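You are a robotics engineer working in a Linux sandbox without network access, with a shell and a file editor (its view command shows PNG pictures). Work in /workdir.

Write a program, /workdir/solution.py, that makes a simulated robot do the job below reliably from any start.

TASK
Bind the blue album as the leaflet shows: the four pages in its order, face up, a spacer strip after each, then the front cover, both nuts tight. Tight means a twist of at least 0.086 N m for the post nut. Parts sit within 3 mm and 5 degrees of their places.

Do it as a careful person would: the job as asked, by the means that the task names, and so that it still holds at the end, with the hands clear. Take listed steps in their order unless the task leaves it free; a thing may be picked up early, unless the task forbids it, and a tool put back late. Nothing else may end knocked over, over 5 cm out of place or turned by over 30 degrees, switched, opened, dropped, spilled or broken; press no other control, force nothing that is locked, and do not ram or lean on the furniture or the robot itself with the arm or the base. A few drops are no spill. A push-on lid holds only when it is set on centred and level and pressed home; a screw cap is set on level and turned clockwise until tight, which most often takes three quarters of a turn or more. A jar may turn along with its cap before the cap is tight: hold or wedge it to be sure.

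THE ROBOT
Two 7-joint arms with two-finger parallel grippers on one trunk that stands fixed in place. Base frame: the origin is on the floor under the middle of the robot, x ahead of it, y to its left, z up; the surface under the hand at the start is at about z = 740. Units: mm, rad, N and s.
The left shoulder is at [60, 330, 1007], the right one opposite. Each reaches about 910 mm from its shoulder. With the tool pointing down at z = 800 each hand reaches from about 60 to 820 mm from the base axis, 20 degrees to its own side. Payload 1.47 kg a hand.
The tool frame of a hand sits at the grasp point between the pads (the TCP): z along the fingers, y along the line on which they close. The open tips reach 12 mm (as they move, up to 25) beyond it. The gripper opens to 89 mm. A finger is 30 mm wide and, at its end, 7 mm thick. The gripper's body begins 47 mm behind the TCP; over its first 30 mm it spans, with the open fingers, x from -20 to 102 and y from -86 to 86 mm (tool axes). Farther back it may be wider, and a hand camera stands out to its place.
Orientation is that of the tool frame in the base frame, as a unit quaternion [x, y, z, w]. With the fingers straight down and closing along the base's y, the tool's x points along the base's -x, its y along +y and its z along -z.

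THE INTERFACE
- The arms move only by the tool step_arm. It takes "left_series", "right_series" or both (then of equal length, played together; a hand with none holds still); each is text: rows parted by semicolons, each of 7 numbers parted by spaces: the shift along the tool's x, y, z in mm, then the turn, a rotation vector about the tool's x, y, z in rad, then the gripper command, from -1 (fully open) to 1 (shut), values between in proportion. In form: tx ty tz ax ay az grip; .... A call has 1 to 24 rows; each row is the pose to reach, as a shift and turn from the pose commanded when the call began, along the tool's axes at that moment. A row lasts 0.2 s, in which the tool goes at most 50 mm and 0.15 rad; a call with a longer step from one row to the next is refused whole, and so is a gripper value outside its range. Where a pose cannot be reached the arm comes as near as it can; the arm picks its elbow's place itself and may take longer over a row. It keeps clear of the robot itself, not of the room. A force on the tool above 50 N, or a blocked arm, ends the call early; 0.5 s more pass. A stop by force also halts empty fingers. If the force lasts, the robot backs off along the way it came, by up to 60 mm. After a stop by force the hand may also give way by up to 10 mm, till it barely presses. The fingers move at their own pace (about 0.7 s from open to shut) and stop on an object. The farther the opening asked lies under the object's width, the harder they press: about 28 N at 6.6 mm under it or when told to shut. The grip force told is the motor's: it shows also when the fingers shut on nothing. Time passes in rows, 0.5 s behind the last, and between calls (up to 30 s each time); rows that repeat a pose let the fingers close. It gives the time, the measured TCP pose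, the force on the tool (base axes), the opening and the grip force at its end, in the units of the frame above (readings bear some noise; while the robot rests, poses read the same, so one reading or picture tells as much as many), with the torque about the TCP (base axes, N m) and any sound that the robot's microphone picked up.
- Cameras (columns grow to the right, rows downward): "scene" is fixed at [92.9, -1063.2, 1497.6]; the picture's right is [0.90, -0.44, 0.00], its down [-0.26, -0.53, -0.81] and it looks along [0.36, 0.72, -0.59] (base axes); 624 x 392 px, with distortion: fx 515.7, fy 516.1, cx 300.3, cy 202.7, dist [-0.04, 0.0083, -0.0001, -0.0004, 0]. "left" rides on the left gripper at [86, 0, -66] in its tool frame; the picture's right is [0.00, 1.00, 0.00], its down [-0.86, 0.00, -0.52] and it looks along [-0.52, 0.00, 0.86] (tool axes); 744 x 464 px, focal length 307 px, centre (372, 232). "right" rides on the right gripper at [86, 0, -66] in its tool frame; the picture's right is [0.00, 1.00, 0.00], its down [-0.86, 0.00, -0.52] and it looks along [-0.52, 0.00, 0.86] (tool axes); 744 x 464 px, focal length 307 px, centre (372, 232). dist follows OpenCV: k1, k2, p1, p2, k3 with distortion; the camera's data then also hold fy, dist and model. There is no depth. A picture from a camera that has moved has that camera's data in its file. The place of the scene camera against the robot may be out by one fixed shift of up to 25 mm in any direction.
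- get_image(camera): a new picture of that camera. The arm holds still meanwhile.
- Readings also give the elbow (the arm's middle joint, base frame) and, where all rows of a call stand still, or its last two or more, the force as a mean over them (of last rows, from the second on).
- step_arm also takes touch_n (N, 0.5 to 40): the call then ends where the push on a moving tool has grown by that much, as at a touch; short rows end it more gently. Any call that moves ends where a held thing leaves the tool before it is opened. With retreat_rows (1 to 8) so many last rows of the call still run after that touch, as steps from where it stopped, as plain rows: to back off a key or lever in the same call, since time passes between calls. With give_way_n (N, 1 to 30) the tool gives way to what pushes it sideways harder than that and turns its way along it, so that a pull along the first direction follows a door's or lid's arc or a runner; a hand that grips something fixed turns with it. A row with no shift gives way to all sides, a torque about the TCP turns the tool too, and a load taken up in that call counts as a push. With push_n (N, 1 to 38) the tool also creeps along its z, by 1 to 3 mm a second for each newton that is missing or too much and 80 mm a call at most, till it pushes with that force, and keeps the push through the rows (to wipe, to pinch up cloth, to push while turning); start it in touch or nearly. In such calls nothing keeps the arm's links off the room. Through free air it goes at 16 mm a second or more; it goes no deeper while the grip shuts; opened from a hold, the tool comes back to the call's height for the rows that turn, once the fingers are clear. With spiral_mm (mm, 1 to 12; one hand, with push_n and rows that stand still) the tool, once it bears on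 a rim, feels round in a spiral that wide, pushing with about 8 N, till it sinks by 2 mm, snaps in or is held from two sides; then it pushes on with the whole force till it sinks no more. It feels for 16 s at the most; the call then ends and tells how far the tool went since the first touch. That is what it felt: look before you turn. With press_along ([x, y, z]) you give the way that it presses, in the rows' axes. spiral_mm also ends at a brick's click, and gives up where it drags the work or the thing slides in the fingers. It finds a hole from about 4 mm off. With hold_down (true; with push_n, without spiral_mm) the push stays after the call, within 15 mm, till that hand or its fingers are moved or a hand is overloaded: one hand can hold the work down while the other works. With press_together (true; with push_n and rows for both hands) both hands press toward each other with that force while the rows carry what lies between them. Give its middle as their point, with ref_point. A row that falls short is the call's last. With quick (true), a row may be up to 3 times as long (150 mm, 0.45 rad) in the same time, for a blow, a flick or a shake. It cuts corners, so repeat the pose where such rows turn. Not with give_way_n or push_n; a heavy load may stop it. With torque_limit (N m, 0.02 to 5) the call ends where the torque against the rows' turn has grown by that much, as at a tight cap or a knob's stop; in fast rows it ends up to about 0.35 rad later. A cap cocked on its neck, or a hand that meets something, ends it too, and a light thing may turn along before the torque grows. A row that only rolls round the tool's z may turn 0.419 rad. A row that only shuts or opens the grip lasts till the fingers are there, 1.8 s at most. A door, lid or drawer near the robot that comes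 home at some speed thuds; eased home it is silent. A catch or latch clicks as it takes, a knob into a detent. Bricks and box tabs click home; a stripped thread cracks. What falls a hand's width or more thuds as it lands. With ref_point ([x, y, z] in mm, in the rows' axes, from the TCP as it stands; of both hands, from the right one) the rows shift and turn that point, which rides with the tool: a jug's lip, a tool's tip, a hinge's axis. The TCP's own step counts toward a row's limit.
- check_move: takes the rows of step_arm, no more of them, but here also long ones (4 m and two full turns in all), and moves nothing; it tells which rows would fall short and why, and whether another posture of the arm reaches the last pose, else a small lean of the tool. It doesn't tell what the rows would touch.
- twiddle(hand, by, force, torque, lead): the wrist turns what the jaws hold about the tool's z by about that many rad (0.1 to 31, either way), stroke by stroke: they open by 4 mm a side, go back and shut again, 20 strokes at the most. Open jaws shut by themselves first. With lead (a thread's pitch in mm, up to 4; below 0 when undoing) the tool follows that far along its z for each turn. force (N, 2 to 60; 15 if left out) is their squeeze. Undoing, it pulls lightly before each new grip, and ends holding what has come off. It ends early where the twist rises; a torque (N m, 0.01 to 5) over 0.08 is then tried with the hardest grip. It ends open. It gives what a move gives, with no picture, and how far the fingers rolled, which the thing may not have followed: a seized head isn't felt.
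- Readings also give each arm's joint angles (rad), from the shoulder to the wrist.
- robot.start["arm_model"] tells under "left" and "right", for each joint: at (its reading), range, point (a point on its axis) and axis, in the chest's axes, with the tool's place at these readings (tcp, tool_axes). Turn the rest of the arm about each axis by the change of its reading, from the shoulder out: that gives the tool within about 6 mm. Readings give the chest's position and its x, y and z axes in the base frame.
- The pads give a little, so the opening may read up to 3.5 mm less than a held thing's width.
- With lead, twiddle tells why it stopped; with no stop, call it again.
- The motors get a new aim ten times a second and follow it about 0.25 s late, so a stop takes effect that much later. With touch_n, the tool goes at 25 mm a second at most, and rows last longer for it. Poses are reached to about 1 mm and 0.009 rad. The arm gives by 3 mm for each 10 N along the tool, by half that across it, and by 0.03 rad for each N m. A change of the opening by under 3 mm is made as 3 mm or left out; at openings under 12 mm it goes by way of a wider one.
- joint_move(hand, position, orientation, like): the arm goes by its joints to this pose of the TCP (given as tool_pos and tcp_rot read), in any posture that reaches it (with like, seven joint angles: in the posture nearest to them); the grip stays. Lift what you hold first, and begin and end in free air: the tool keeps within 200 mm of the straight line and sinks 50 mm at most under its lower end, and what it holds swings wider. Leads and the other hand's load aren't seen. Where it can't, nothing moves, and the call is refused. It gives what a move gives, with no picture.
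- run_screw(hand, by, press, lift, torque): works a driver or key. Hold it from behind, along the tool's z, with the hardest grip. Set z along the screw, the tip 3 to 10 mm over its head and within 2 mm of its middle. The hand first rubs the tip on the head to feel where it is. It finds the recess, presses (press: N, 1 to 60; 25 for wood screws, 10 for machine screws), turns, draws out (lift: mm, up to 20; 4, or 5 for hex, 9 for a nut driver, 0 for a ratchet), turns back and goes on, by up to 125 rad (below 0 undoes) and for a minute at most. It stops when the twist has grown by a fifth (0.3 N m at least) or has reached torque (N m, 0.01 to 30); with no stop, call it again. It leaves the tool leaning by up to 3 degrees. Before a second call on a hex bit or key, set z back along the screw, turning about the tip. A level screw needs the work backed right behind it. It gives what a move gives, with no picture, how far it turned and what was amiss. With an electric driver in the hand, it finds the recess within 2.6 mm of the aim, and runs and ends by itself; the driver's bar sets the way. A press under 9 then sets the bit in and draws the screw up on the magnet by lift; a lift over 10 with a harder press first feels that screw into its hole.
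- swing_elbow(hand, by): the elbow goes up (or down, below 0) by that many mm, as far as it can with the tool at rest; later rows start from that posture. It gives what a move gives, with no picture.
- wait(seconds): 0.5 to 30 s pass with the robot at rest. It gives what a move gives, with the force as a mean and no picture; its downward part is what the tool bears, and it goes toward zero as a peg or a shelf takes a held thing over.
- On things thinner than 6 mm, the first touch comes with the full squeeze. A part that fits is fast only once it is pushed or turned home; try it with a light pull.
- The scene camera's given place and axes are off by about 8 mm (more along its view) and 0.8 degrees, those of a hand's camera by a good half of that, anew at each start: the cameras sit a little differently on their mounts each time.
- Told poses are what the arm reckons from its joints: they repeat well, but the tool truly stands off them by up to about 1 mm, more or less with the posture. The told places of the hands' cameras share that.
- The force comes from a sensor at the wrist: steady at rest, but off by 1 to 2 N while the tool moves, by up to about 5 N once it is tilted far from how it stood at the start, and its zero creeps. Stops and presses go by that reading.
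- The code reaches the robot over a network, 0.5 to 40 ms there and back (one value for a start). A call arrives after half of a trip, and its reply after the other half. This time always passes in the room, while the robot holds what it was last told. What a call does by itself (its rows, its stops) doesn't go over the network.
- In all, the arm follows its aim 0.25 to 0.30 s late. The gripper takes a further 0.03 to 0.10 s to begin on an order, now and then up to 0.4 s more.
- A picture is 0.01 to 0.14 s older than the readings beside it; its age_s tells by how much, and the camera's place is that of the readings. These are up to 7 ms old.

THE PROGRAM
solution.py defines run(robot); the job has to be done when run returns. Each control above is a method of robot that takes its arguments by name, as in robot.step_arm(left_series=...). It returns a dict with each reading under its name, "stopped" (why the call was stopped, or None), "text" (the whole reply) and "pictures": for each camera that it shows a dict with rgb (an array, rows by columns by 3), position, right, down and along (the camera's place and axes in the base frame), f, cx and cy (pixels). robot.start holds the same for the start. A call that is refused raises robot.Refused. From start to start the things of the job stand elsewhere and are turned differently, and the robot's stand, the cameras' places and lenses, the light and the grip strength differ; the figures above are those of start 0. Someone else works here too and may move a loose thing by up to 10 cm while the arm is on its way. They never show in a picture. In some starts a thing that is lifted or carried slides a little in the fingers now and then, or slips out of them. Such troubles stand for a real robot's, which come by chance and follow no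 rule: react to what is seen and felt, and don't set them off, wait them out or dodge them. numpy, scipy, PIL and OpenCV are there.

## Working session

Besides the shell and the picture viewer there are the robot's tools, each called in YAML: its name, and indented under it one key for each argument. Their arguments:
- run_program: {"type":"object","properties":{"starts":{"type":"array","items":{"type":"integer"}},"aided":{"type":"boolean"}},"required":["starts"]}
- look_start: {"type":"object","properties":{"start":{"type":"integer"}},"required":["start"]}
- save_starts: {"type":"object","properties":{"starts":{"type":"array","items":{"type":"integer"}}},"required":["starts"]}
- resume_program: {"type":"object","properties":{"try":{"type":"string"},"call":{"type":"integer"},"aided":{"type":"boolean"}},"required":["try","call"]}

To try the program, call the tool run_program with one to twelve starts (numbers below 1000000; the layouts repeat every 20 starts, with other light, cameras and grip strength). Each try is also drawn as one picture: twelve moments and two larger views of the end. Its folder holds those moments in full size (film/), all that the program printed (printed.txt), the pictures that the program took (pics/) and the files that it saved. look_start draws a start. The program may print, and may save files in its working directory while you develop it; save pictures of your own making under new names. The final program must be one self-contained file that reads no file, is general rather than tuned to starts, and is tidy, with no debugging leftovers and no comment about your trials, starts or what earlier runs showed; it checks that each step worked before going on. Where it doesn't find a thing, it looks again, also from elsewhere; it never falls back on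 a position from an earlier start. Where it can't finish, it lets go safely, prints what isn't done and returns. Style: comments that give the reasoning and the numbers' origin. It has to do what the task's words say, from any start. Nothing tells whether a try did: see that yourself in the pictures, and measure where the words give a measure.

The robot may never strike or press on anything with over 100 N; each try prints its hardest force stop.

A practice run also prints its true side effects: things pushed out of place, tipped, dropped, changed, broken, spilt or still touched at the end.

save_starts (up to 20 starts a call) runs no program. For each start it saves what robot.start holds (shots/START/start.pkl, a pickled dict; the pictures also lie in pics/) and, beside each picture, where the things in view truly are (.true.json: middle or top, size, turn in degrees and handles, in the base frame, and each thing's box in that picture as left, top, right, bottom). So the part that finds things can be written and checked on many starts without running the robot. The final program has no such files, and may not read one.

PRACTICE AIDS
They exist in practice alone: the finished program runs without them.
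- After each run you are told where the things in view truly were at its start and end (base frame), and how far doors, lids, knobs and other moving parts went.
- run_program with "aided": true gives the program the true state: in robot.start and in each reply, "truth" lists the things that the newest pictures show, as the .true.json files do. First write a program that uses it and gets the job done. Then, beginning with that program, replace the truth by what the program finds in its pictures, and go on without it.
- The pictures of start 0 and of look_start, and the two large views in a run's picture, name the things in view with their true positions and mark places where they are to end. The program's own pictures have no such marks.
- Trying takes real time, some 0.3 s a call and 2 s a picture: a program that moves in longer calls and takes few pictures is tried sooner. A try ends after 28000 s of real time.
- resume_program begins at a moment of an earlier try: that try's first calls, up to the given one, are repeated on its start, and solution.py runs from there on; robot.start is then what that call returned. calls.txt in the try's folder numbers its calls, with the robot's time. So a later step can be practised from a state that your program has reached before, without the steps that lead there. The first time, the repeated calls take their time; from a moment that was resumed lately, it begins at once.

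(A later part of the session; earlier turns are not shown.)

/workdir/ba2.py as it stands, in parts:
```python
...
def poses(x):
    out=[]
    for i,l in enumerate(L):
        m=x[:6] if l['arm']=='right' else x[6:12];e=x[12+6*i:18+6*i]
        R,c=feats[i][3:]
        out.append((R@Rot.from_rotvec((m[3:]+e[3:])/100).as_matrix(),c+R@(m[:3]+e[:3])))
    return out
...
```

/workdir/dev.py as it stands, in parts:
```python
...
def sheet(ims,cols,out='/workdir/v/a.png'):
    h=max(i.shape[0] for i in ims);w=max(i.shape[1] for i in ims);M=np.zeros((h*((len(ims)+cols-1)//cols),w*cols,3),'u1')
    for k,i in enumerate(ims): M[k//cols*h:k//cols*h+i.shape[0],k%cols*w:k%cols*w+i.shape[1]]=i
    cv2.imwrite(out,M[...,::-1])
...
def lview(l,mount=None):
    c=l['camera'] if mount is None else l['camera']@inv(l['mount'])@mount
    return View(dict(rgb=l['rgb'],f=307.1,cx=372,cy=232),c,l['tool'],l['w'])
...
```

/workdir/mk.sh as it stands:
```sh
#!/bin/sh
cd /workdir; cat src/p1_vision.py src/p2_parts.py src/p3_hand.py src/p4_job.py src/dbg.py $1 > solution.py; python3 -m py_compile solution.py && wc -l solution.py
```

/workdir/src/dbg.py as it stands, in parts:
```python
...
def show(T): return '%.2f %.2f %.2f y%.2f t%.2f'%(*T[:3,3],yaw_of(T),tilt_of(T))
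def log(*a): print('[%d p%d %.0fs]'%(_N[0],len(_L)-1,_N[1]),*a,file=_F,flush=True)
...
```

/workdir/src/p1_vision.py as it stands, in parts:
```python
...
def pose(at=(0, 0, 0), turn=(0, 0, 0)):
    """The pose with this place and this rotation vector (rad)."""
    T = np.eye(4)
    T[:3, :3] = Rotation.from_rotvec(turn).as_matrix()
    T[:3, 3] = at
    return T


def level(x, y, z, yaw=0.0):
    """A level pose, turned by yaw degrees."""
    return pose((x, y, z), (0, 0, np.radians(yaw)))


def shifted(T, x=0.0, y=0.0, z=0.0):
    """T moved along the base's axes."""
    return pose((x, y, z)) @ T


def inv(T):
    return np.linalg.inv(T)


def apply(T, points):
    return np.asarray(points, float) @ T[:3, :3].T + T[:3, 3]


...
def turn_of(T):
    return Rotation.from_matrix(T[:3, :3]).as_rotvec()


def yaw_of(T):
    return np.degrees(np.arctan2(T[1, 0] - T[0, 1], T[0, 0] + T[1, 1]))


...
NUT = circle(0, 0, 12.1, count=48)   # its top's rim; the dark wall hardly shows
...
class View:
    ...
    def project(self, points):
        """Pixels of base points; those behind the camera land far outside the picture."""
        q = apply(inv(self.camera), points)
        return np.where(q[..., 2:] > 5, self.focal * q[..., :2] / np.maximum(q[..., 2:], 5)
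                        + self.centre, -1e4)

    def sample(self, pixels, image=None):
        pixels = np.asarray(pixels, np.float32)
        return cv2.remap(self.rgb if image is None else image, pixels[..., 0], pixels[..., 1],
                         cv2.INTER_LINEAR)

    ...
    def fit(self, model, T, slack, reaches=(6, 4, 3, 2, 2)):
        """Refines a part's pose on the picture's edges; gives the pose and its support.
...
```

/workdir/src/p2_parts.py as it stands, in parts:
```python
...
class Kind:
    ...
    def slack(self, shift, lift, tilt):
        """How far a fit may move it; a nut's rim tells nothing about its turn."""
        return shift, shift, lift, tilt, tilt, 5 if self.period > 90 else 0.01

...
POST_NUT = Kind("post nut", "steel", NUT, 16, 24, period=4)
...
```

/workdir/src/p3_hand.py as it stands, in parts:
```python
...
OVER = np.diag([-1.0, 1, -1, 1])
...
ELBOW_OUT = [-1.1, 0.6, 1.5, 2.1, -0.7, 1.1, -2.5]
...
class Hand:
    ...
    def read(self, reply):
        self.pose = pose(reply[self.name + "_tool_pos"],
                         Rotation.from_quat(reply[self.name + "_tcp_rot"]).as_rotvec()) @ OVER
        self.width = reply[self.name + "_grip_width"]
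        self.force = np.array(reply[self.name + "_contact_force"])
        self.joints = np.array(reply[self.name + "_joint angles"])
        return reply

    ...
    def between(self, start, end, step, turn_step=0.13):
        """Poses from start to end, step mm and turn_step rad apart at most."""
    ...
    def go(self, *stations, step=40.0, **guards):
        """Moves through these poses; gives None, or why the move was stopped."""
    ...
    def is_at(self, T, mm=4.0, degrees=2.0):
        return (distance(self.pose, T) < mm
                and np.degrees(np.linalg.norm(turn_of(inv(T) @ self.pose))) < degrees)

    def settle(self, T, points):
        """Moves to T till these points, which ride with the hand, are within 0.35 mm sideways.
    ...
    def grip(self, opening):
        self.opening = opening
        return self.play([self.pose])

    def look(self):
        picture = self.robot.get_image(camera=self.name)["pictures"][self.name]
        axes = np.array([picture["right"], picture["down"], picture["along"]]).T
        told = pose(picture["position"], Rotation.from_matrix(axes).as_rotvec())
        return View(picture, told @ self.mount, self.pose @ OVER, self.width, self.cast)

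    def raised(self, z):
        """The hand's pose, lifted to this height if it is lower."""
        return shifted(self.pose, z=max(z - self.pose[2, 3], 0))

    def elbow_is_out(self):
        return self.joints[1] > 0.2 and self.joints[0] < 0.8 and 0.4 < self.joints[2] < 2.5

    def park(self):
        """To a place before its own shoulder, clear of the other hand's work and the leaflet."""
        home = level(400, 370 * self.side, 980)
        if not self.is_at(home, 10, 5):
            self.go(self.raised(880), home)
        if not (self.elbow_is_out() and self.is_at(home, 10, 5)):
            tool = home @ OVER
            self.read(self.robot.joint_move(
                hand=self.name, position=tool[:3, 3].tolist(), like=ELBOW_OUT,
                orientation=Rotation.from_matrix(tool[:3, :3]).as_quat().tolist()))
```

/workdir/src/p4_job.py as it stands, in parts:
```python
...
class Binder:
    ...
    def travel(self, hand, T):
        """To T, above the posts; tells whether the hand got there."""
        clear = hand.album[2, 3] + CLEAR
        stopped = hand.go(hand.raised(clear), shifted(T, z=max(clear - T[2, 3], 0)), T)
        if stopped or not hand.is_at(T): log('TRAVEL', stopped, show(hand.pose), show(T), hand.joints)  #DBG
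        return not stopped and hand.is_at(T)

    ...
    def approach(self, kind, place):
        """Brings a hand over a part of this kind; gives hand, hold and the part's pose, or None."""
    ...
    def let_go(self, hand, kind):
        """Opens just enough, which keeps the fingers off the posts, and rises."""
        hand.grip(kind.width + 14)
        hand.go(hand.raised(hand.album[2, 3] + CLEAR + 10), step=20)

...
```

```bash
cd /workdir && python3 - <<'E'
s=open('src/p3_hand.py').read()
i=s.index('    def park(self):')
s=s[:i]+'''    def park(self):
        """To a place before its own shoulder, clear of the other hand's work and the leaflet."""
        home = level(400, 350 * self.side, 980)
        if not self.is_at(home, 10, 5):
            self.go(self.raised(880), home)
        tool = home @ OVER
        # The way by joints is refused if the tool would swing wide; that depends on the elbow.
        for swing in (0, 150, -60, -60):
            if self.elbow_is_out() and self.is_at(home, 10, 5):
                return
            try:
                if swing:
                    self.read(self.robot.swing_elbow(hand=self.name, by=swing))
                self.read(self.robot.joint_move(
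                    hand=self.name, position=tool[:3, 3].tolist(), like=ELBOW_OUT,
                    orientation=Rotation.from_matrix(tool[:3, :3]).as_quat().tolist()))
                log('joint_move', self.name, swing, self.joints)  #DBG
            except self.robot.Refused:
                continue
'''
open('src/p3_hand.py','w').write(s)
E
./mk.sh
```

```text
912 solution.py
```

run_program:
  starts: [4]

```text
start 4: the program ran to its end; ended at 326 s after 243 calls; force stops 0; side effects: none; picture: runs/010_start4/film.png
truly, at the start (base frame, mm): pink page middle [485.0, -164.0, 755.0], turned -88.0 degrees; spacer strip middle [485.0, -295.0, 753.0], turned -87.0 degrees; yellow page middle [640.0, 266.0, 755.0], turned -93.0 degrees; spacer strip middle [485.0, 395.0, 753.0], turned -92.0 degrees; black page middle [640.0, -164.0, 755.0], turned -92.0 degrees; spacer strip middle [624.0, -292.0, 753.0], turned 107.0 degrees; teal page middle [485.0, 266.0, 755.0], turned -87.0 degrees; spacer strip middle [640.0, 395.0, 753.0], turned -88.0 degrees; front cover middle [472.0, 50.0, 755.0], turned -92.0 degrees; post nut middle [548.0, -63.0, 757.0], turned -90.0 degrees; post nut middle [548.0, 163.0, 757.0], turned -90.0 degrees; grey project board middle [560.0, 50.0, 747.0], turned -90.0 degrees; back cover middle [635.0, 50.0, 781.0], turned -90.0 degrees
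truly, at the end (base frame, mm): pink page middle [636.0, 50.0, 759.0], turned -90.0 degrees; spacer strip middle [635.0, 118.0, 772.0], turned -90.0 degrees; yellow page middle [635.0, 51.0, 770.0], turned -90.0 degrees; spacer strip middle [635.0, 118.0, 784.0], turned -90.0 degrees; black page middle [636.0, 50.0, 782.0], turned -90.0 degrees; spacer strip middle [635.0, 117.0, 760.0], turned 90.0 degrees; teal page middle [635.0, 52.0, 794.0], turned -90.0 degrees; spacer strip middle [635.0, 118.0, 796.0], turned -90.0 degrees; front cover middle [636.0, 50.0, 806.0], turned -90.0 degrees; post nut middle [548.0, -63.0, 757.0], turned -90.0 degrees; post nut middle [548.0, 163.0, 757.0], turned -90.0 degrees; back cover middle [635.0, 50.0, 781.0], turned -90.0 degrees; grey project board middle [560.0, 50.0, 747.0], turned -90.0 degrees; album leaflet middle [902.0, 135.0, 873.0], turned -100.0 degrees
```

```bash
cd /workdir && cut -c1-260 runs/010_start4/dbg.txt
```

```text
[2 p-1 6s] joint_move left 0 [-1.84  1.05  2.17  2.37 -0.8   1.55 -2.45]
[4 p-1 13s] joint_move right 0 [-1.83  1.04  2.16  2.36 -0.8   1.55 -2.46]
[6 p0 15s] back 1.0 629.18 116.81 752.59 y0.12 t0.22 [array([50.32, 58.03, 85.7 ], dtype=float32), array([74.99, 80.96, 87.91], dtype=float32)]
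[8 p1 18s] cal 0.97 [-0.52  0.81  1.13  1.67 -0.77  1.19 -2.34]
[10 p2 19s] cal 1.0 [ 0.33  1.1   0.8   0.86 -0.94  1.7  -2.23]
[12 p3 21s] cal 1.0 [-0.73  0.65  1.22  2.15 -1.02  0.52 -2.01]
[14 p4 26s] cal 1.0 [-0.31  0.6   0.87  1.9  -0.47  0.61 -0.29]
[16 p5 28s] cal 1.0 [ 0.05  1.12  0.87  0.88 -0.6   1.37 -1.43]
[18 p6 31s] cal 1.0 [ 0.    0.98  1.01  1.24 -0.81  1.33 -2.18]
[18 p6 31s] CAL left [1.88 5.06 0.45] [ 0.01 -0.02  0.18] 634.67 118.29 753.96 y-0.09 t0.00 0.18
[20 p7 32s] near 1.0 634.48 118.37 754.03 y-0.13 t0.12
[22 p8 34s] leaflet 0.71 808.23 154.73 741.03 y-100.00 t60.00 [[0.44, 0.05, 0.0, 0.02], [0.0, 0.49, 0.01, 0.0], [0.0, 0.06, 0.47, 0.01], [0.0, 0.0, 0.07, 0.46]]
[24 p9 39s] scan [('teal', '481.22 332.85 753.11 y2.93 t0.14'), ('yellow', '643.37 332.71 753.11 y-3.07 t0.05'), ('blue', '474.11 117.32 753.72 y-2.33 t0.36'), ('steel', '547.18 163.19 766.11 y-0.00 t0.35'), ('wood', '485.03 395.15 758.75 y-2.01 t0.28'), ('woo
[27 p10 48s] cal 1.0 [-0.33  0.94  1.18  1.5  -0.88  1.3  -2.2 ]
[29 p11 50s] cal 1.0 [ 0.39  1.15  0.9   0.83 -1.01  1.76 -2.12]
[31 p12 52s] cal 1.0 [-0.5   0.82  1.23  1.98 -1.19  0.69 -1.8 ]
[33 p13 56s] cal 1.0 [-0.18  0.79  0.94  1.7  -0.7   0.73 -0.05]
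[35 p14 59s] cal 1.0 [ 0.13  1.17  0.98  0.85 -0.72  1.4  -1.31]
[37 p15 61s] cal 1.0 [ 0.27  1.16  1.04  0.86 -0.91  1.48 -2.15]
[37 p15 61s] CAL right [-3.65 -1.59  8.75] [-0.15  0.24 -0.19] 634.37 117.69 752.58 y0.13 t0.00 0.26
[39 p16 62s] near 1.0 634.24 117.53 752.85 y0.12 t0.02
[41 p17 65s] scan [('pink', '481.63 -97.39 751.60 y2.12 t0.09'), ('black', '641.41 -96.93 751.43 y-1.90 t0.12'), ('blue', '472.61 117.98 752.72 y-1.89 t0.12'), ('steel', '546.12 -64.04 765.02 y-0.00 t0.36'), ('wood', '623.43 -291.91 757.56 y17.33 t0.32'), ('wo
[41 p17 65s] approach pink page right 481.63 -97.39 751.60 y2.12 t0.09 hold 0.00 -82.00 25.50 y0.00 t0.00
[43 p18 72s] hover 0.99 481.79 -97.42 751.41 y2.12 t0.15
[47 p19 75s] last 0.96 481.70 -97.42 751.27 y2.16 t0.13
[48 p19 78s] down -0.79 [ 0.  -0.2  0.6] stopped in row 1
[49 p19 79s] grip 30.0 0.41 [-0.3 -1.5  4.5]
[50 p19 81s] lift 30.0 [-0.3  0.2 -0.5] None
[52 p20 83s] in hand 0.88 1.35 -81.44 25.17 y-0.05 t0.28
[57 p20 88s] over 0 0 [[1.41, 0.22, 3.73], [1.41, -0.12, 3.82]] [-0.1  0.1 -0.7]
[58 p20 90s] enter [[-0.96, -0.02, -6.1], [-0.96, 0.28, -6.14]] [ 0.1  0.  -0.2] None
[59 p21 90s] in hand 0.84 1.34 -81.40 25.45 y-0.06 t0.23
[60 p21 91s] seat [[-0.53, 0.3, 51.6], [-0.53, 0.62, 51.66]] [-0.2  0.1 -0.2] stopped in row 3 (right hand): the force on the tool changed
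[61 p21 95s] seat [[0.33, -0.07, -0.58], [0.33, -0.39, -0.66]] [-0.5  0.1  0.7] stopped in row 15 (right hand): the force on the tool change
[65 p22 100s] seated? 0.96 0.21 0.08 -0.47 y-0.04 t0.19 True
[65 p22 100s] approach spacer strip right 623.43 -291.91 757.56 y17.33 t0.32 hold -7.05 0.00 19.26 y0.00 t14.00
[67 p23 102s] hover 0.99 623.52 -292.56 757.31 y17.41 t0.13
[73 p24 108s] last 0.97 623.85 -292.45 757.22 y17.44 t0.13
[74 p24 110s] down 0.23 [0.2 0.  0.1] stopped in row 1
[75 p24 111s] grip 18.0 0.73 [-1.3  0.1  2.9]
[76 p24 113s] lift 18.0 [ 0.  -0.1  0.2] None
[78 p25 116s] in hand 0.94 -6.41 0.62 19.98 y-0.10 t14.00
[79 p25 118s] over 0 0 [[-0.16, 0.22, 3.51], [-0.16, 0.06, 3.4]] [-0.3 -0.1 -0.1]
[80 p25 120s] enter [[-0.5, 0.26, -6.24], [-0.5, 0.23, -6.47]] [0.1 0.2 0. ] None
[81 p26 120s] in hand 0.93 -6.58 0.41 20.11 y-0.08 t13.86
[82 p26 123s] seat [[0.66, 0.17, -0.99], [0.66, 0.52, -0.93]] [-0.7 -0.4  2.7] None
[86 p27 128s] seated? 0.79 0.21 -1.05 -0.92 y0.23 t0.41 True
[86 p27 128s] approach yellow page left 643.37 332.71 753.11 y-3.07 t0.05 hold 0.00 -82.00 25.50 y0.00 t0.00
[89 p28 134s] hover 0.99 643.20 333.05 752.38 y-3.11 t0.08
[91 p29 136s] last 0.99 643.02 333.22 752.42 y-3.10 t0.05
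[92 p29 139s] down -2.27 [ 0.1 -0.2  0.2] None
[93 p29 140s] grip 30.0 -1.57 [ 0.2 -1.   0.5]
[94 p29 141s] lift 30.0 [ 0.1 -0.1 -0.4] None
[96 p30 144s] in hand 0.85 -0.39 -82.39 23.46 y-0.04 t0.33
[101 p30 149s] over 0 0 [[-0.23, 0.31, 2.88], [-0.23, 0.12, 2.42]] [-0.5 -0.2 -0.6]
[102 p30 151s] enter [[0.95, -0.42, -5.78], [0.95, -0.48, -5.86]] [ 0.4 -0.1 -0.3] None
[103 p31 151s] in hand 0.81 -0.28 -82.46 23.51 y0.06 t0.11
[104 p31 152s] seat [[0.67, -0.46, 39.47], [0.67, -0.64, 39.62]] [ 0.1 -0.1 -0.2] stopped in row 3 (left hand): the force on the tool changed 
[105 p31 153s] seat [[0.47, -0.76, 39.07], [0.47, -0.94, 39.22]] [ 0.1 -0.5 -0.1] stopped in row 3 (left hand): the force on the tool changed 
[106 p31 156s] seat [[0.53, 0.57, -1.18], [0.53, 0.26, -0.78]] [-0.2  0.1  2.6] None
[110 p32 161s] seated? 0.96 0.48 0.67 -0.35 y0.09 t0.31 True
[110 p32 161s] approach spacer strip right 484.80 -295.43 757.32 y3.05 t0.29 hold -7.05 0.00 19.26 y0.00 t14.00
[113 p33 166s] hover 1.0 484.64 -295.61 757.40 y3.13 t0.08
[119 p34 171s] last 1.0 484.87 -295.52 757.14 y3.12 t0.12
[120 p34 174s] down 0.5 [-0.1 -0.2  0.7] stopped in row 1
[121 p34 175s] grip 18.0 0.9 [-0.4  0.   1.7]
[122 p34 176s] lift 18.0 [ 0.1 -0.2 -0.4] None
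[124 p35 180s] in hand 0.94 -7.66 0.77 20.15 y-0.10 t14.11
[129 p35 185s] over 0 0 [[0.77, -0.07, 2.94], [0.77, 0.01, 3.1]] [ 0.  -0.1 -0.2]
[130 p35 187s] enter [[0.07, 0.32, -5.62], [0.06, 0.33, -6.11]] [ 0.   0.  -0.2] None
[131 p36 187s] in hand 0.94 -7.23 0.70 19.90 y-0.18 t14.17
[132 p36 190s] seat [[0.22, -0.04, -0.98], [0.22, 0.12, -0.89]] [0.1 0.  0.3] stopped in row 12 (right hand): the force on the tool change
[136 p37 195s] seated? 0.9 0.35 0.27 -0.67 y0.11 t0.29 True
[136 p37 195s] approach black page right 641.41 -96.93 751.43 y-1.90 t0.12 hold 0.00 -82.00 25.50 y0.00 t0.00
[138 p38 197s] hover 0.98 641.55 -97.58 751.54 y-1.88 t0.22
[144 p39 202s] last 0.94 641.42 -97.58 751.49 y-1.99 t0.16
[145 p39 205s] down -1.29 [0.  0.1 1.7] None
[146 p39 206s] grip 30.0 0.21 [ 0.7 -0.1  4.4]
[147 p39 208s] lift 30.0 [ 0.   0.  -0.6] None
[149 p40 210s] in hand 0.61 0.98 -80.16 27.92 y-0.70 t2.02
[154 p40 216s] over 0 0 [[-0.04, 0.01, 3.21], [-0.04, 0.01, 3.11]] [-0.7 -0.2 -0.3]
[155 p40 217s] enter [[-0.02, 0.43, -3.5], [-0.02, 0.3, -3.47]] [-0.5 -0.2  0.5] stopped in row 7 (right hand): the force on the tool changed
[156 p41 217s] in hand 0.84 0.36 -81.62 29.20 y0.06 t0.09
[157 p41 218s] seat [[1.0, 1.22, 28.08], [0.99, 0.49, 27.35]] [ 0.1 -0.1 -0.3] stopped in row 3 (right hand): the force on the tool changed
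[158 p41 220s] seat [[1.04, 0.92, 26.36], [1.03, 0.33, 25.62]] [-0.1  0.  -0.8] stopped in row 3 (right hand): the force on the tool changed
[159 p41 222s] seat [[0.46, 0.06, -1.54], [0.46, -0.01, -1.26]] [0.1 0.5 0.7] None
[163 p42 226s] seated? 0.95 0.42 -0.07 -0.48 y0.21 t0.49 True
[163 p42 226s] approach spacer strip left 485.03 395.15 758.75 y-2.01 t0.28 hold 0.00 0.00 16.50 y0.00 t0.00
[166 p43 232s] hover 1.0 484.78 394.80 759.03 y-2.12 t0.24
[170 p44 235s] last 0.99 484.77 394.77 759.02 y-2.08 t0.18
[171 p44 238s] down -2.02 [ 0.4 -0.5  0.8] stopped in row 1
[172 p44 239s] grip 18.0 -1.62 [-0.7 -0.2  2.3]
[173 p44 241s] lift 18.0 [ 0.3 -0.4 -0.1] None
[175 p45 244s] in hand 1.0 0.07 -0.49 15.36 y-0.08 t0.37
[176 p45 245s] over 0 0 [[-0.09, -0.07, 2.19], [-0.09, -0.22, 2.02]] [ 0.1 -0.4  0.2]
[177 p45 246s] enter [[0.31, -0.16, -5.91], [0.3, 0.33, -6.08]] [ 0.4 -0.3 -0.1] None
[178 p46 246s] in hand 0.95 0.85 -0.31 14.48 y-0.05 t0.23
[179 p46 249s] seat [[-0.44, -0.09, -0.59], [-0.44, -0.14, -0.63]] [-0.5  0.6  3.2] None
[183 p47 253s] seated? 0.91 -0.22 -0.15 0.16 y-0.17 t0.88 True
[183 p47 253s] approach teal page left 481.22 332.85 753.11 y2.93 t0.14 hold 0.00 -82.00 25.50 y0.00 t0.00
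[185 p48 256s] hover 0.99 481.17 333.04 753.01 y2.96 t0.23
[187 p49 257s] last 0.98 481.07 332.98 753.27 y2.91 t0.02
[188 p49 260s] down -2.46 [ 0.1 -0.5 -0.1] None
[189 p49 261s] grip 30.0 -2.16 [-0.3 -0.7  0.2]
[190 p49 262s] lift 30.0 [ 0.2 -0.1 -0.4] None
[192 p50 265s] in hand 0.89 0.84 -82.63 23.50 y0.15 t0.33
[197 p50 270s] over 0 0 [[-0.22, 0.44, 3.6], [-0.22, 0.53, 3.42]] [ 0.2 -0.1 -0.2]
[198 p50 272s] enter [[0.32, 0.47, -5.56], [0.32, 0.57, -5.37]] [ 0.2 -0.5 -0.3] None
[199 p51 272s] in hand 0.83 1.20 -82.34 23.61 y0.14 t0.17
[200 p51 274s] seat [[-0.38, -0.62, -1.08], [-0.38, -0.51, -0.92]] [0.  0.2 2.6] None
[204 p52 278s] seated? 0.97 -0.29 0.57 -0.70 y0.02 t0.36 True
[204 p52 278s] approach spacer strip left 639.71 394.83 759.01 y1.93 t0.23 hold 0.00 0.00 16.50 y0.00 t0.00
[206 p53 281s] hover 1.0 639.59 394.85 758.72 y1.89 t0.40
[210 p54 284s] last 1.0 639.81 395.17 758.62 y1.91 t0.25
[211 p54 287s] down -2.22 [ 0.6 -0.2  0.5] None
[212 p54 288s] grip 18.0 -1.82 [0.  0.1 1.6]
[213 p54 290s] lift 18.0 [ 0.3 -0.2 -0.6] None
[215 p55 292s] in hand 1.0 0.03 -0.51 14.98 y0.01 t0.30
[218 p55 295s] over 0 0 [[0.28, 0.15, 2.8], [0.28, 0.04, 3.16]] [ 0.4 -0.2 -0.5]
[219 p55 297s] enter [[-0.5, -0.13, -6.11], [-0.5, -0.24, -6.52]] [ 0.4 -0.1  0. ] None
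[220 p56 297s] in hand 1.0 0.09 -0.59 14.51 y-0.04 t0.11
[221 p56 299s] seat [[-0.33, -0.36, -0.83], [-0.33, 0.21, -0.65]] [0.4 0.  0.3] stopped in row 6 (left hand): the force on the tool changed 
[225 p57 304s] seated? 0.93 -0.36 -0.26 -0.55 y0.38 t0.62 True
[225 p57 304s] approach front cover left 472.61 117.98 752.72 y-1.89 t0.12 hold 0.00 -82.00 25.50 y0.00 t0.00
[227 p58 306s] hover 0.93 473.73 118.68 753.25 y-2.02 t0.43
[229 p59 308s] last 0.72 473.64 118.65 753.92 y-2.04 t0.27
[230 p59 310s] down -2.19 [ 0.2 -0.1  0.2] None
[231 p59 312s] grip 30.0 -1.89 [ 0.4 -0.3  0.4]
[232 p59 314s] lift 30.0 [ 0.3 -0.3 -1. ] None
[234 p60 316s] in hand 0.84 -0.31 -82.55 23.94 y0.28 t0.47
[236 p60 318s] over 0 0 [[-0.34, 0.1, 3.84], [-0.34, 0.06, 3.84]] [ 0.1 -0.1 -0.8]
[237 p60 320s] enter [[0.06, 0.5, -6.56], [0.06, 0.46, -6.56]] [ 0.1 -0.5 -0.3] None
[238 p61 320s] in hand 0.64 0.65 -82.52 23.68 y0.18 t0.17
[239 p61 321s] seat [[0.13, -0.28, -1.26], [0.13, -0.09, -1.17]] [ 0.2 -0.5  1.4] None
[243 p62 326s] seated? 0.93 1.10 -0.13 -1.36 y0.01 t0.83 True
[243 p62 326s] END 15.506912334
```

```bash
cd /workdir && cat > src/e2.py <<'E'
def run(robot):
    H=[Hand(robot,n) for n in ('left','right')]
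    for h in H: h.park()
    h=H[1];st={'C':None}
    def call(poses,**g):
        rows=[]
        for T in poses:
            s=OVER@inv(st['C'])@T@OVER;rows.append(' '.join('%.5f'%v for v in (*s[:3,3],*turn_of(s),0)))
        r=h.read(robot.step_arm(right_series='; '.join(rows),**g));st['C']=poses[-1]
        return r
    def err(): 
        e=inv(st['C'])@h.pose;return '%5.2f %5.2f %5.2f r %5.2f %5.2f %5.2f'%(*e[:3,3],*np.degrees(turn_of(e)))
    f=open('e.txt','w')
    st['C']=h.pose
    for P in (level(635,36,880),level(520,-60,880)):
        ps=h.between(st['C'],P,40);call(ps+[P]);print('arrive',err(),file=f)
        for k in range(3): call([P]);print('hold  ',err(),file=f)
        for d in ((0,0,-3),)*5+((.5,0,0),)*4+((-.5,0,0),)*6+((0,.5,0),)*4+((0,-.5,0),)*6+((0,0,-3),)*3+((.5,0,-2),)*3+((-.5,0,-2),)*3+((0,.5,-2),)*3:
            T=shifted(st['C'],*d);call([T,T]);print(d,err(),(h.pose[:3,3]-P[:3,3]).round(2),file=f)
        for k in range(4):
            T=shifted(st['C'],z=-3);call(h.between(st['C'],T,1.5)+[T],touch_n=3);print('touch',err(),file=f)
        st['C']=st['C'];T=shifted(st['C'],z=60);call(h.between(st['C'],T,40))
E
./mk.sh src/e2.py
```

```text
934 solution.py
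```

run_program:
  starts: [4]

```text
start 4: the program ran to its end; ended at 106 s after 96 calls; force stops 0; side effects: none; picture: runs/011_start4/film.png
truly, at the start (base frame, mm): pink page middle [485.0, -164.0, 755.0], turned -88.0 degrees; spacer strip middle [485.0, -295.0, 753.0], turned -87.0 degrees; yellow page middle [640.0, 266.0, 755.0], turned -93.0 degrees; spacer strip middle [485.0, 395.0, 753.0], turned -92.0 degrees; black page middle [640.0, -164.0, 755.0], turned -92.0 degrees; spacer strip middle [624.0, -292.0, 753.0], turned 107.0 degrees; teal page middle [485.0, 266.0, 755.0], turned -87.0 degrees; spacer strip middle [640.0, 395.0, 753.0], turned -88.0 degrees; front cover middle [472.0, 50.0, 755.0], turned -92.0 degrees; post nut middle [548.0, -63.0, 757.0], turned -90.0 degrees; post nut middle [548.0, 163.0, 757.0], turned -90.0 degrees; grey project board middle [560.0, 50.0, 747.0], turned -90.0 degrees; back cover middle [635.0, 50.0, 781.0], turned -90.0 degrees
truly, at the end (base frame, mm): pink page middle [485.0, -164.0, 755.0], turned -88.0 degrees; spacer strip middle [485.0, -295.0, 753.0], turned -87.0 degrees; yellow page middle [640.0, 266.0, 755.0], turned -93.0 degrees; spacer strip middle [485.0, 395.0, 753.0], turned -92.0 degrees; black page middle [640.0, -164.0, 755.0], turned -92.0 degrees; spacer strip middle [624.0, -292.0, 753.0], turned 107.0 degrees; teal page middle [485.0, 266.0, 755.0], turned -87.0 degrees; spacer strip middle [640.0, 395.0, 753.0], turned -88.0 degrees; front cover middle [472.0, 50.0, 755.0], turned -92.0 degrees; post nut middle [548.0, -63.0, 757.0], turned -90.0 degrees; post nut middle [548.0, 163.0, 757.0], turned -90.0 degrees; grey project board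 middle [560.0, 50.0, 747.0], turned -90.0 degrees; back cover middle [635.0, 50.0, 781.0], turned -90.0 degrees; album leaflet middle [902.0, 135.0, 873.0], turned -100.0 degrees
```

```bash
cd /workdir && cat runs/011_start4/e.txt
```

```text
arrive -0.10 -0.50 -2.00 r  0.00  0.34  0.00
hold   -0.40 -0.40 -2.00 r  0.11  0.34  0.11
hold   -0.40 -0.40 -2.10 r  0.11  0.34  0.11
hold   -0.40 -0.40 -2.10 r  0.11  0.34  0.11
(0, 0, -3) -0.40 -0.70 -2.30 r  0.11  0.34  0.11 [-0.4 -0.7 -5.3]
(0, 0, -3) -0.30 -0.30 -2.30 r  0.11  0.34  0.11 [-0.3 -0.3 -8.3]
(0, 0, -3) -0.60 -0.30 -1.60 r  0.11  0.34  0.11 [ -0.6  -0.3 -10.6]
(0, 0, -3) -0.30 -0.50 -1.70 r  0.11  0.34  0.11 [ -0.3  -0.5 -13.7]
(0, 0, -3) -0.20 -0.70 -2.00 r  0.11  0.34  0.00 [ -0.2  -0.7 -17. ]
(0.5, 0, 0) -0.80 -0.60 -1.90 r  0.11  0.34  0.11 [ -0.3  -0.6 -16.9]
(0.5, 0, 0) -0.70 -0.40 -1.80 r  0.11  0.34  0.11 [  0.3  -0.4 -16.8]
(0.5, 0, 0) -1.10 -0.40 -1.70 r  0.11  0.34  0.11 [  0.4  -0.4 -16.7]
(0.5, 0, 0) -0.50 -0.20 -1.90 r  0.11  0.34  0.11 [  1.5  -0.2 -16.9]
(-0.5, 0, 0)  0.00 -0.20 -1.80 r  0.11  0.34  0.11 [  1.5  -0.2 -16.8]
(-0.5, 0, 0) -0.50 -0.30 -1.70 r  0.11  0.34  0.11 [  0.5  -0.3 -16.7]
(-0.5, 0, 0)  0.00 -0.20 -1.80 r  0.11  0.34  0.11 [  0.5  -0.2 -16.8]
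(-0.5, 0, 0) -0.30 -0.40 -1.70 r  0.11  0.34  0.11 [ -0.3  -0.4 -16.7]
(-0.5, 0, 0)  0.20 -0.40 -1.80 r  0.11  0.34  0.11 [ -0.3  -0.4 -16.8]
(-0.5, 0, 0) -0.40 -0.50 -1.80 r  0.11  0.34  0.11 [ -1.4  -0.5 -16.8]
(0, 0.5, 0) -0.50  0.30 -1.70 r  0.11  0.34  0.11 [ -1.5   0.8 -16.7]
(0, 0.5, 0) -0.30 -0.40 -1.80 r  0.11  0.34  0.11 [ -1.3   0.6 -16.8]
(0, 0.5, 0) -0.70  0.10 -1.70 r  0.00  0.34  0.11 [ -1.7   1.6 -16.7]
(0, 0.5, 0) -0.60 -0.50 -1.70 r  0.11  0.34  0.11 [ -1.6   1.5 -16.7]
(0, -0.5, 0) -0.60  0.00 -1.60 r  0.11  0.34  0.11 [ -1.6   1.5 -16.6]
(0, -0.5, 0) -0.60 -0.50 -1.70 r  0.11  0.34  0.11 [ -1.6   0.5 -16.7]
(0, -0.5, 0) -0.60  0.00 -1.70 r  0.11  0.34  0.11 [ -1.6   0.5 -16.7]
(0, -0.5, 0) -0.50 -0.30 -1.70 r  0.11  0.34  0.11 [ -1.5  -0.3 -16.7]
(0, -0.5, 0) -0.50  0.20 -1.70 r  0.11  0.34  0.11 [ -1.5  -0.3 -16.7]
(0, -0.5, 0) -0.40 -0.50 -1.80 r  0.11  0.34  0.11 [ -1.4  -1.5 -16.8]
(0, 0, -3) -0.40 -0.30 -2.00 r  0.11  0.34  0.11 [ -1.4  -1.3 -20. ]
(0, 0, -3) -0.40 -0.20 -2.30 r  0.11  0.34  0.11 [ -1.4  -1.2 -23.3]
(0, 0, -3) -0.30 -0.10 -2.50 r  0.00  0.34  0.11 [ -1.3  -1.1 -26.5]
(0.5, 0, -2)  0.20  0.00 -2.50 r  0.00  0.34  0.11 [ -0.3  -1.  -28.5]
(0.5, 0, -2) -0.60 -0.30 -2.30 r  0.00  0.34  0.11 [ -0.6  -1.3 -30.3]
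(0.5, 0, -2)  0.00 -0.80 -2.20 r  0.00  0.34  0.11 [  0.5  -1.8 -32.2]
(-0.5, 0, -2) -0.60 -0.70 -2.30 r  0.11  0.34  0.00 [ -0.6  -1.7 -34.3]
(-0.5, 0, -2) -0.10 -0.40 -2.00 r  0.11  0.34  0.11 [ -0.6  -1.4 -36. ]
(-0.5, 0, -2) -0.30 -0.40 -1.90 r  0.11  0.34  0.11 [ -1.3  -1.4 -37.9]
(0, 0.5, -2) -0.30  0.10 -1.80 r  0.11  0.34  0.11 [ -1.3  -0.4 -39.8]
(0, 0.5, -2) -0.30 -0.60 -2.30 r  0.11  0.34  0.11 [ -1.3  -0.6 -42.3]
(0, 0.5, -2) -0.30 -0.10 -2.40 r  0.11  0.34  0.11 [ -1.3   0.4 -44.4]
touch -0.50  0.20 -1.50 r  0.11  0.34  0.11
touch -0.60  0.10 -1.90 r  0.11  0.34  0.11
touch -0.50 -0.10 -2.50 r  0.00  0.34  0.11
touch -0.60 -0.30 -1.60 r  0.11  0.34  0.11
arrive -0.40 -0.20 -1.40 r  0.11  0.23  0.11
hold   -0.10 -0.50 -1.40 r  0.11  0.34  0.11
hold   -0.10 -0.50 -1.40 r  0.11  0.34  0.11
hold   -0.10 -0.40 -1.40 r  0.11  0.34  0.11
(0, 0, -3)  0.10 -0.30 -1.60 r  0.11  0.34  0.11 [ 0.1 -0.3 -4.6]
(0, 0, -3)  0.10 -0.10 -1.60 r  0.11  0.34  0.11 [ 0.1 -0.1 -7.6]
(0, 0, -3)  0.00 -0.10 -1.60 r  0.00  0.34  0.11 [  0.   -0.1 -10.6]
(0, 0, -3) -0.30 -0.60 -1.50 r  0.00  0.34  0.11 [ -0.3  -0.6 -13.5]
(0, 0, -3) -0.40 -0.40 -1.50 r  0.11  0.34  0.11 [ -0.4  -0.4 -16.5]
(0.5, 0, 0) -0.80 -0.50 -1.30 r  0.11  0.34  0.11 [ -0.3  -0.5 -16.3]
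(0.5, 0, 0) -0.10 -0.30 -1.30 r  0.11  0.34  0.11 [  0.9  -0.3 -16.3]
(0.5, 0, 0) -0.70 -0.30 -1.30 r  0.11  0.34  0.11 [  0.8  -0.3 -16.3]
(0.5, 0, 0) -0.30 -0.40 -1.40 r  0.11  0.34  0.11 [  1.7  -0.4 -16.4]
(-0.5, 0, 0) -0.70 -0.20 -1.50 r  0.11  0.34  0.11 [  0.8  -0.2 -16.5]
(-0.5, 0, 0) -0.10 -0.10 -1.60 r  0.11  0.34  0.11 [  0.9  -0.1 -16.6]
(-0.5, 0, 0) -0.60 -0.50 -1.60 r  0.11  0.34  0.11 [ -0.1  -0.5 -16.6]
(-0.5, 0, 0)  0.00 -0.50 -1.60 r  0.11  0.34  0.11 [  0.   -0.5 -16.6]
(-0.5, 0, 0) -0.70 -0.30 -1.50 r  0.11  0.34  0.11 [ -1.2  -0.3 -16.5]
(-0.5, 0, 0) -0.10 -0.30 -1.50 r  0.11  0.34  0.11 [ -1.1  -0.3 -16.5]
(0, 0.5, 0) -0.30  0.00 -1.40 r  0.00  0.34  0.11 [ -1.3   0.5 -16.4]
(0, 0.5, 0) -0.30 -0.50 -1.40 r  0.11  0.34  0.11 [ -1.3   0.5 -16.4]
(0, 0.5, 0) -0.20 -0.10 -1.50 r  0.11  0.34  0.11 [ -1.2   1.4 -16.5]
(0, 0.5, 0) -0.30 -0.60 -1.50 r  0.11  0.34  0.11 [ -1.3   1.4 -16.5]
(0, -0.5, 0) -0.30 -0.10 -1.50 r  0.11  0.34  0.11 [ -1.3   1.4 -16.5]
(0, -0.5, 0) -0.30 -0.60 -1.40 r  0.11  0.34  0.11 [ -1.3   0.4 -16.4]
(0, -0.5, 0) -0.20 -0.10 -1.40 r  0.11  0.34  0.11 [ -1.2   0.4 -16.4]
(0, -0.5, 0) -0.30 -0.50 -1.40 r  0.11  0.34  0.11 [ -1.3  -0.5 -16.4]
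(0, -0.5, 0) -0.20  0.00 -1.50 r  0.11  0.34  0.11 [ -1.2  -0.5 -16.5]
(0, -0.5, 0) -0.10 -0.60 -1.70 r  0.11  0.34  0.11 [ -1.1  -1.6 -16.7]
(0, 0, -3) -0.30 -0.30 -1.60 r  0.11  0.34  0.11 [ -1.3  -1.3 -19.6]
(0, 0, -3) -0.10 -0.70 -1.80 r  0.11  0.34  0.11 [ -1.1  -1.7 -22.8]
(0, 0, -3) -0.40 -0.50 -0.80 r  0.11  0.34  0.11 [ -1.4  -1.5 -24.8]
(0.5, 0, -2) -0.50 -0.50 -1.10 r  0.11  0.34  0.11 [ -1.   -1.5 -27.1]
(0.5, 0, -2) -0.30 -0.40 -1.20 r  0.11  0.34  0.11 [ -0.3  -1.4 -29.2]
(0.5, 0, -2) -0.40 -0.60 -1.50 r  0.11  0.34  0.11 [  0.1  -1.6 -31.5]
(-0.5, 0, -2) -1.00 -0.50 -1.30 r  0.11  0.34  0.11 [ -1.   -1.5 -33.3]
(-0.5, 0, -2) -0.40 -0.40 -1.30 r  0.11  0.34  0.11 [ -0.9  -1.4 -35.3]
(-0.5, 0, -2) -0.80 -0.70 -1.80 r  0.11  0.34  0.11 [ -1.8  -1.7 -37.8]
(0, 0.5, -2) -0.80  0.00 -1.70 r  0.11  0.34  0.11 [ -1.8  -0.5 -39.7]
(0, 0.5, -2) -0.70 -0.40 -1.60 r  0.11  0.34  0.11 [ -1.7  -0.4 -41.6]
(0, 0.5, -2) -0.80 -0.10 -1.50 r  0.11  0.34  0.11 [ -1.8   0.4 -43.5]
touch -0.60 -0.20 -1.00 r  0.11  0.34  0.11
touch -0.50 -0.10 -1.20 r  0.11  0.34  0.11
touch -0.50 -0.10 -1.60 r  0.11  0.34  0.11
touch -0.30  0.10 -0.80 r  0.11  0.34  0.11
```

```bash
cd /workdir && cat >> dev.py <<'E'
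def load(run):
    f=glob.glob(f'/workdir/runs/{run}*/log.pkl')[0];D=pickle.load(open(f,'rb'))
    for l in D['log']: l['rgb']=cv2.imdecode(l['png'],1)
    return D
E
cat > t13.py <<'E'
exec(open('dev.py').read())
D=load('010');ims=[]
for i in (7,22,27,47,57,62):
    l=D['log'][i];v=lview(l);A=l['album']
    for x in (-32,):
        c=apply(A,(x,0,0));d=v.camera[:3,3]-c;d[2]=0;d/=np.linalg.norm(d);u=np.cross((0,0,1),d)
        X,Z=np.meshgrid(np.arange(-8,8,.07),np.arange(66,26,-.07))
        im=v.sample(v.project(c+X[...,None]*u+Z[...,None]*np.array([0,0,1.]))).astype('u1')
        for z in (52,60): cv2.line(im,(0,int((66-z)/.07)),(20,int((66-z)/.07)),(255,0,0))
        for xx in (-3,3): cv2.line(im,(int((xx+8)/.07),0),(int((xx+8)/.07),30),(255,0,0))
        ims.append(im)
sheet(ims,6)
E
python3 t13.py
```

```text
(no output)
```

View /workdir/v/a.png

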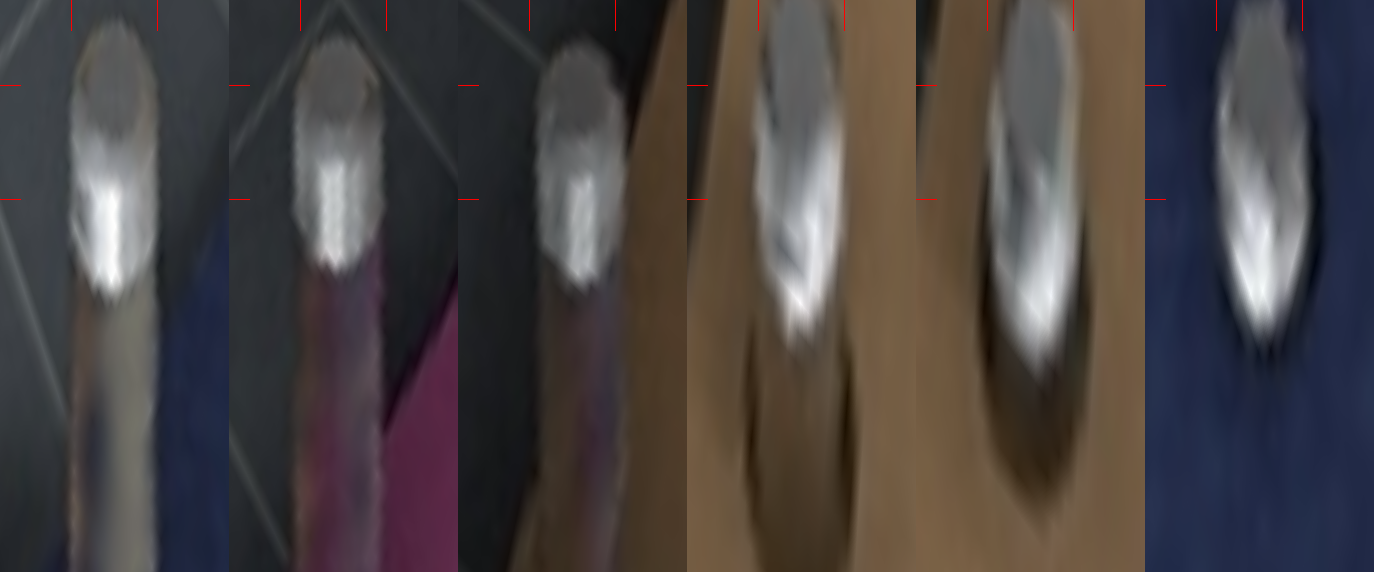

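```bash
cd /workdir && cat > src/e3.py <<'E'
def restore(b,run):
    D=_pk.load(open('/workdir/runs/%s/log.pkl'%run,'rb'))
E
python3 - <<'E'
import pickle
D=pickle.load(open('/workdir/runs/010_start4/log.pkl','rb'))
st={k:[x.tolist() for x in v] for k,v in D['hands'].items()}
open('/workdir/src/st10.py','w').write('STATE=%r\n'%st+'''
def restore(b):
    for h in b.hands: h.mount,h.cast,h.album=map(np.array,STATE[h.name])
''')
E
cat > src/e3.py <<'E'
def _run(robot):
    b=Binder(robot);restore(b);b.stack=52
    kind=POST_NUT
    for x in (32,-32):
        place=pose((x,0,52+16))
        hand,hold,T=b.approach(kind,place)
        hand.opening=38
        hand.settle(shifted(T@hold,z=22),np.zeros((1,3)))
        T,s=hand.look().fit(NUT,T,kind.slack(3,.3,.3));log('last',s,show(T))
        hold=hold@pose((0,0,4))
        hand.go(T@hold,step=3,touch_n=3);hand.settle(T@hold,np.zeros((1,3)));hand.grip(0);log('grip',hand.width,hand.force,show(inv(T)@hand.pose))
        hand.go(hand.raised(863))
        seat=hand.album@place
        b.travel(hand,shifted(seat,z=28)@hold)
        v=hand.look();U,s=v.fit(NUT,hand.pose@inv(hold),kind.slack(3,1,.3));log('in hand',s,show(inv(U)@hand.pose))
        h2=inv(U)@hand.pose
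        above=shifted(seat,z=11)@pose(h2[:3,3])@level(0,0,0,yaw_of(hold))
        hand.settle(above,np.zeros((1,3)));log('above',show(inv(seat)@hand.pose@inv(h2)))
        st=hand.go(shifted(above,z=-12),step=1,touch_n=4);log('down',show(inv(seat)@hand.pose@inv(h2)),hand.force,st)
        hand.look()
        for k in range(3):
            r=hand.read(robot.twiddle(hand=hand.name,by=12.0,force=15,torque=0.12,lead=1.0))
            log('after',show(inv(seat)@hand.pose@inv(h2)),hand.force,hand.width,r['stopped'])
            hand.opening=hand.width
            v=hand.look()
            U,s=v.fit(NUT,seat,kind.slack(1,5,1),(10,6,4,3,2));log('nut',s,show(inv(seat)@U))
            if r['stopped']: break
        b.let_go(hand,kind)
        hand.look()
E
cat src/st10.py src/e3.py > src/x.py; ./mk.sh src/x.py
```

```text
945 solution.py
```

resume_program:
  try: "010_start4"
  call: 243

```text
start 4: the program crashed; ended at 510 s after 33 calls; force stops 0; side effects: none; picture: runs/012_start4/film.png
truly, at the start (base frame, mm): pink page middle [485.0, -164.0, 755.0], turned -88.0 degrees; spacer strip middle [485.0, -295.0, 753.0], turned -87.0 degrees; yellow page middle [640.0, 266.0, 755.0], turned -93.0 degrees; spacer strip middle [485.0, 395.0, 753.0], turned -92.0 degrees; black page middle [640.0, -164.0, 755.0], turned -92.0 degrees; spacer strip middle [624.0, -292.0, 753.0], turned 107.0 degrees; teal page middle [485.0, 266.0, 755.0], turned -87.0 degrees; spacer strip middle [640.0, 395.0, 753.0], turned -88.0 degrees; front cover middle [472.0, 50.0, 755.0], turned -92.0 degrees; post nut middle [548.0, -63.0, 757.0], turned -90.0 degrees; post nut middle [548.0, 163.0, 757.0], turned -90.0 degrees; grey project board middle [560.0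, 50.0, 747.0], turned -90.0 degrees; back cover middle [635.0, 50.0, 781.0], turned -90.0 degrees
truly, at the end (base frame, mm): pink page middle [636.0, 51.0, 759.0], turned -90.0 degrees; spacer strip middle [636.0, 119.0, 772.0], turned -90.0 degrees; yellow page middle [636.0, 52.0, 771.0], turned -90.0 degrees; spacer strip middle [635.0, 118.0, 784.0], turned -91.0 degrees; black page middle [636.0, 51.0, 783.0], turned -90.0 degrees; spacer strip middle [636.0, 118.0, 760.0], turned 90.0 degrees; teal page middle [635.0, 52.0, 794.0], turned -90.0 degrees; spacer strip middle [635.0, 118.0, 796.0], turned -90.0 degrees; front cover middle [636.0, 50.0, 807.0], turned -90.0 degrees; post nut middle [548.0, -63.0, 757.0], turned -90.0 degrees; post nut middle [667.0, 118.0, 813.0], turned 9.0 degrees; back cover middle [635.0, 50.0, 781.0], turned -90.0 degrees; grey project board middle [560.0, 50.0, 747.0], turned -90.0 degrees; album leaflet middle [902.0, 135.0, 873.0], turned -100.0 degrees; napkin middle [831.0, 611.0, 767.0], its own corners [[729.0, 717.0, 785.0], [767.0, 580.0, 740.0], [922.0, 515.0, 748.0], [981.0, 596.0, 755.0]], 23% lying open
Traceback (most recent call last):
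  File "solution.py", line 909, in run
    try: _run(_R(robot))
         ~~~~^^^^^^^^^^^
  File "solution.py", line 922, in _run
    hand,hold,T=b.approach(kind,place)
    ^^^^^^^^^^^
TypeError: cannot unpack non-iterable NoneType object
```

```bash
cd /workdir && cut -c1-900 runs/012*/dbg.txt
```

```text
[2 p0 328s] scan [('steel', '547.01 163.57 766.15 y-0.00 t0.34'), ('steel', '585.32 315.09 766.01 y0.00 t0.02'), ('steel', '611.19 293.00 766.12 y-0.00 t0.12')]
[2 p0 328s] approach post nut left 547.01 163.57 766.15 y-0.00 t0.34 hold 0.00 0.00 9.50 y0.00 t0.00
[4 p1 335s] hover 1.0 546.77 163.28 766.08 y0.00 t0.26
[9 p2 339s] last 1.0 546.67 163.20 766.12 y0.00 t0.28
[12 p2 343s] grip 24.5 [ 0.3 -0.3  0.1] 0.19 -0.22 13.58 y-0.34 t0.19
[15 p3 347s] in hand 0.8043854669159061 0.17 -0.65 13.62 y-0.00 t0.01
[16 p3 348s] above -0.21 0.43 10.95 y0.01 t0.42
[17 p3 350s] down -0.11 0.19 5.45 y0.01 t0.33 [ 0.6 -0.2  0.5] stopped in row 10 (left hand): the force on the tool changed by as much as was asked; the commanded pose now lies on the row's line, as far along as the tool got
[19 p4 399s] TWIDDLE {'hand': 'left', 'by': 12.0, 'force': 15, 'torque': 0.12, 'lead': 1.0} left_tool_pos: [666.0, 117.9, 839.1]|left_tcp_rot: [-0.276, 0.961, 0.003, -0.007]|left_contact_force: [0.4, -0.4, 0.2]|left_mean force: [0.4, -0.36, 0.09]|left_ft_torque: [0.06, 0.06, 0.01]|left_grip_width: 37.5|left_grip_force: 0.1|fingers rolled: 12.008|strokes: 5
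[19 p4 399s] after -1.18 0.08 3.46 y32.18 t0.88 [ 0.4 -0.4  0.2] 37.5 None
[20 p5 399s] nut 0.8541666666666666 -0.95 0.34 2.86 y-0.00 t0.56
[21 p5 447s] TWIDDLE {'hand': 'left', 'by': 12.0, 'force': 15, 'torque': 0.12, 'lead': 1.0} left_tool_pos: [667.1, 118.6, 838.2]|left_tcp_rot: [-0.53, 0.848, 0.007, -0.008]|left_contact_force: [0.3, -0.3, 0.3]|left_mean force: [0.27, -0.26, 0.16]|left_ft_torque: [0.05, 0.05, 0.01]|left_grip_width: 37.5|left_grip_force: 0.1|fingers rolled: 12.008|strokes: 5
[21 p5 447s] after -0.33 0.47 2.57 y64.14 t1.22 [ 0.3 -0.3  0.3] 37.5 None
[22 p6 447s] nut 0.7916666666666666 -0.19 -0.35 1.32 y-0.00 t0.57
[23 p6 496s] TWIDDLE {'hand': 'left', 'by': 12.0, 'force': 15, 'torque': 0.12, 'lead': 1.0} left_tool_pos: [667.8, 117.8, 837.1]|left_tcp_rot: [0.744, -0.668, -0.015, 0.01]|left_contact_force: [0.4, -0.2, 0.3]|left_mean force: [0.26, -0.01, 0.35]|left_ft_torque: [0.02, 0.06, 0.0]|left_grip_width: 37.5|left_grip_force: 0.0|fingers rolled: 12.008|strokes: 5
[23 p6 496s] after 0.21 -0.68 1.48 y96.29 t2.06 [ 0.4 -0.2  0.3] 37.5 None
[24 p7 496s] nut 0.7083333333333334 0.32 1.09 -1.80 y0.00 t1.12
[27 p8 498s] approach post nut left 585.32 315.09 766.01 y0.00 t0.02 hold 0.00 0.00 9.50 y0.00 t0.00
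[29 p8 506s] joint_move left 0 [-1.83  1.05  2.16  2.36 -0.81  1.56 -2.46]
[31 p9 508s] hover 0.62 588.72 316.71 766.13 y0.00 t0.03
[33 p10 510s] scan [('steel', '663.60 196.22 766.02 y0.00 t0.01')]
[33 p10 510s] END 10.566119517
```

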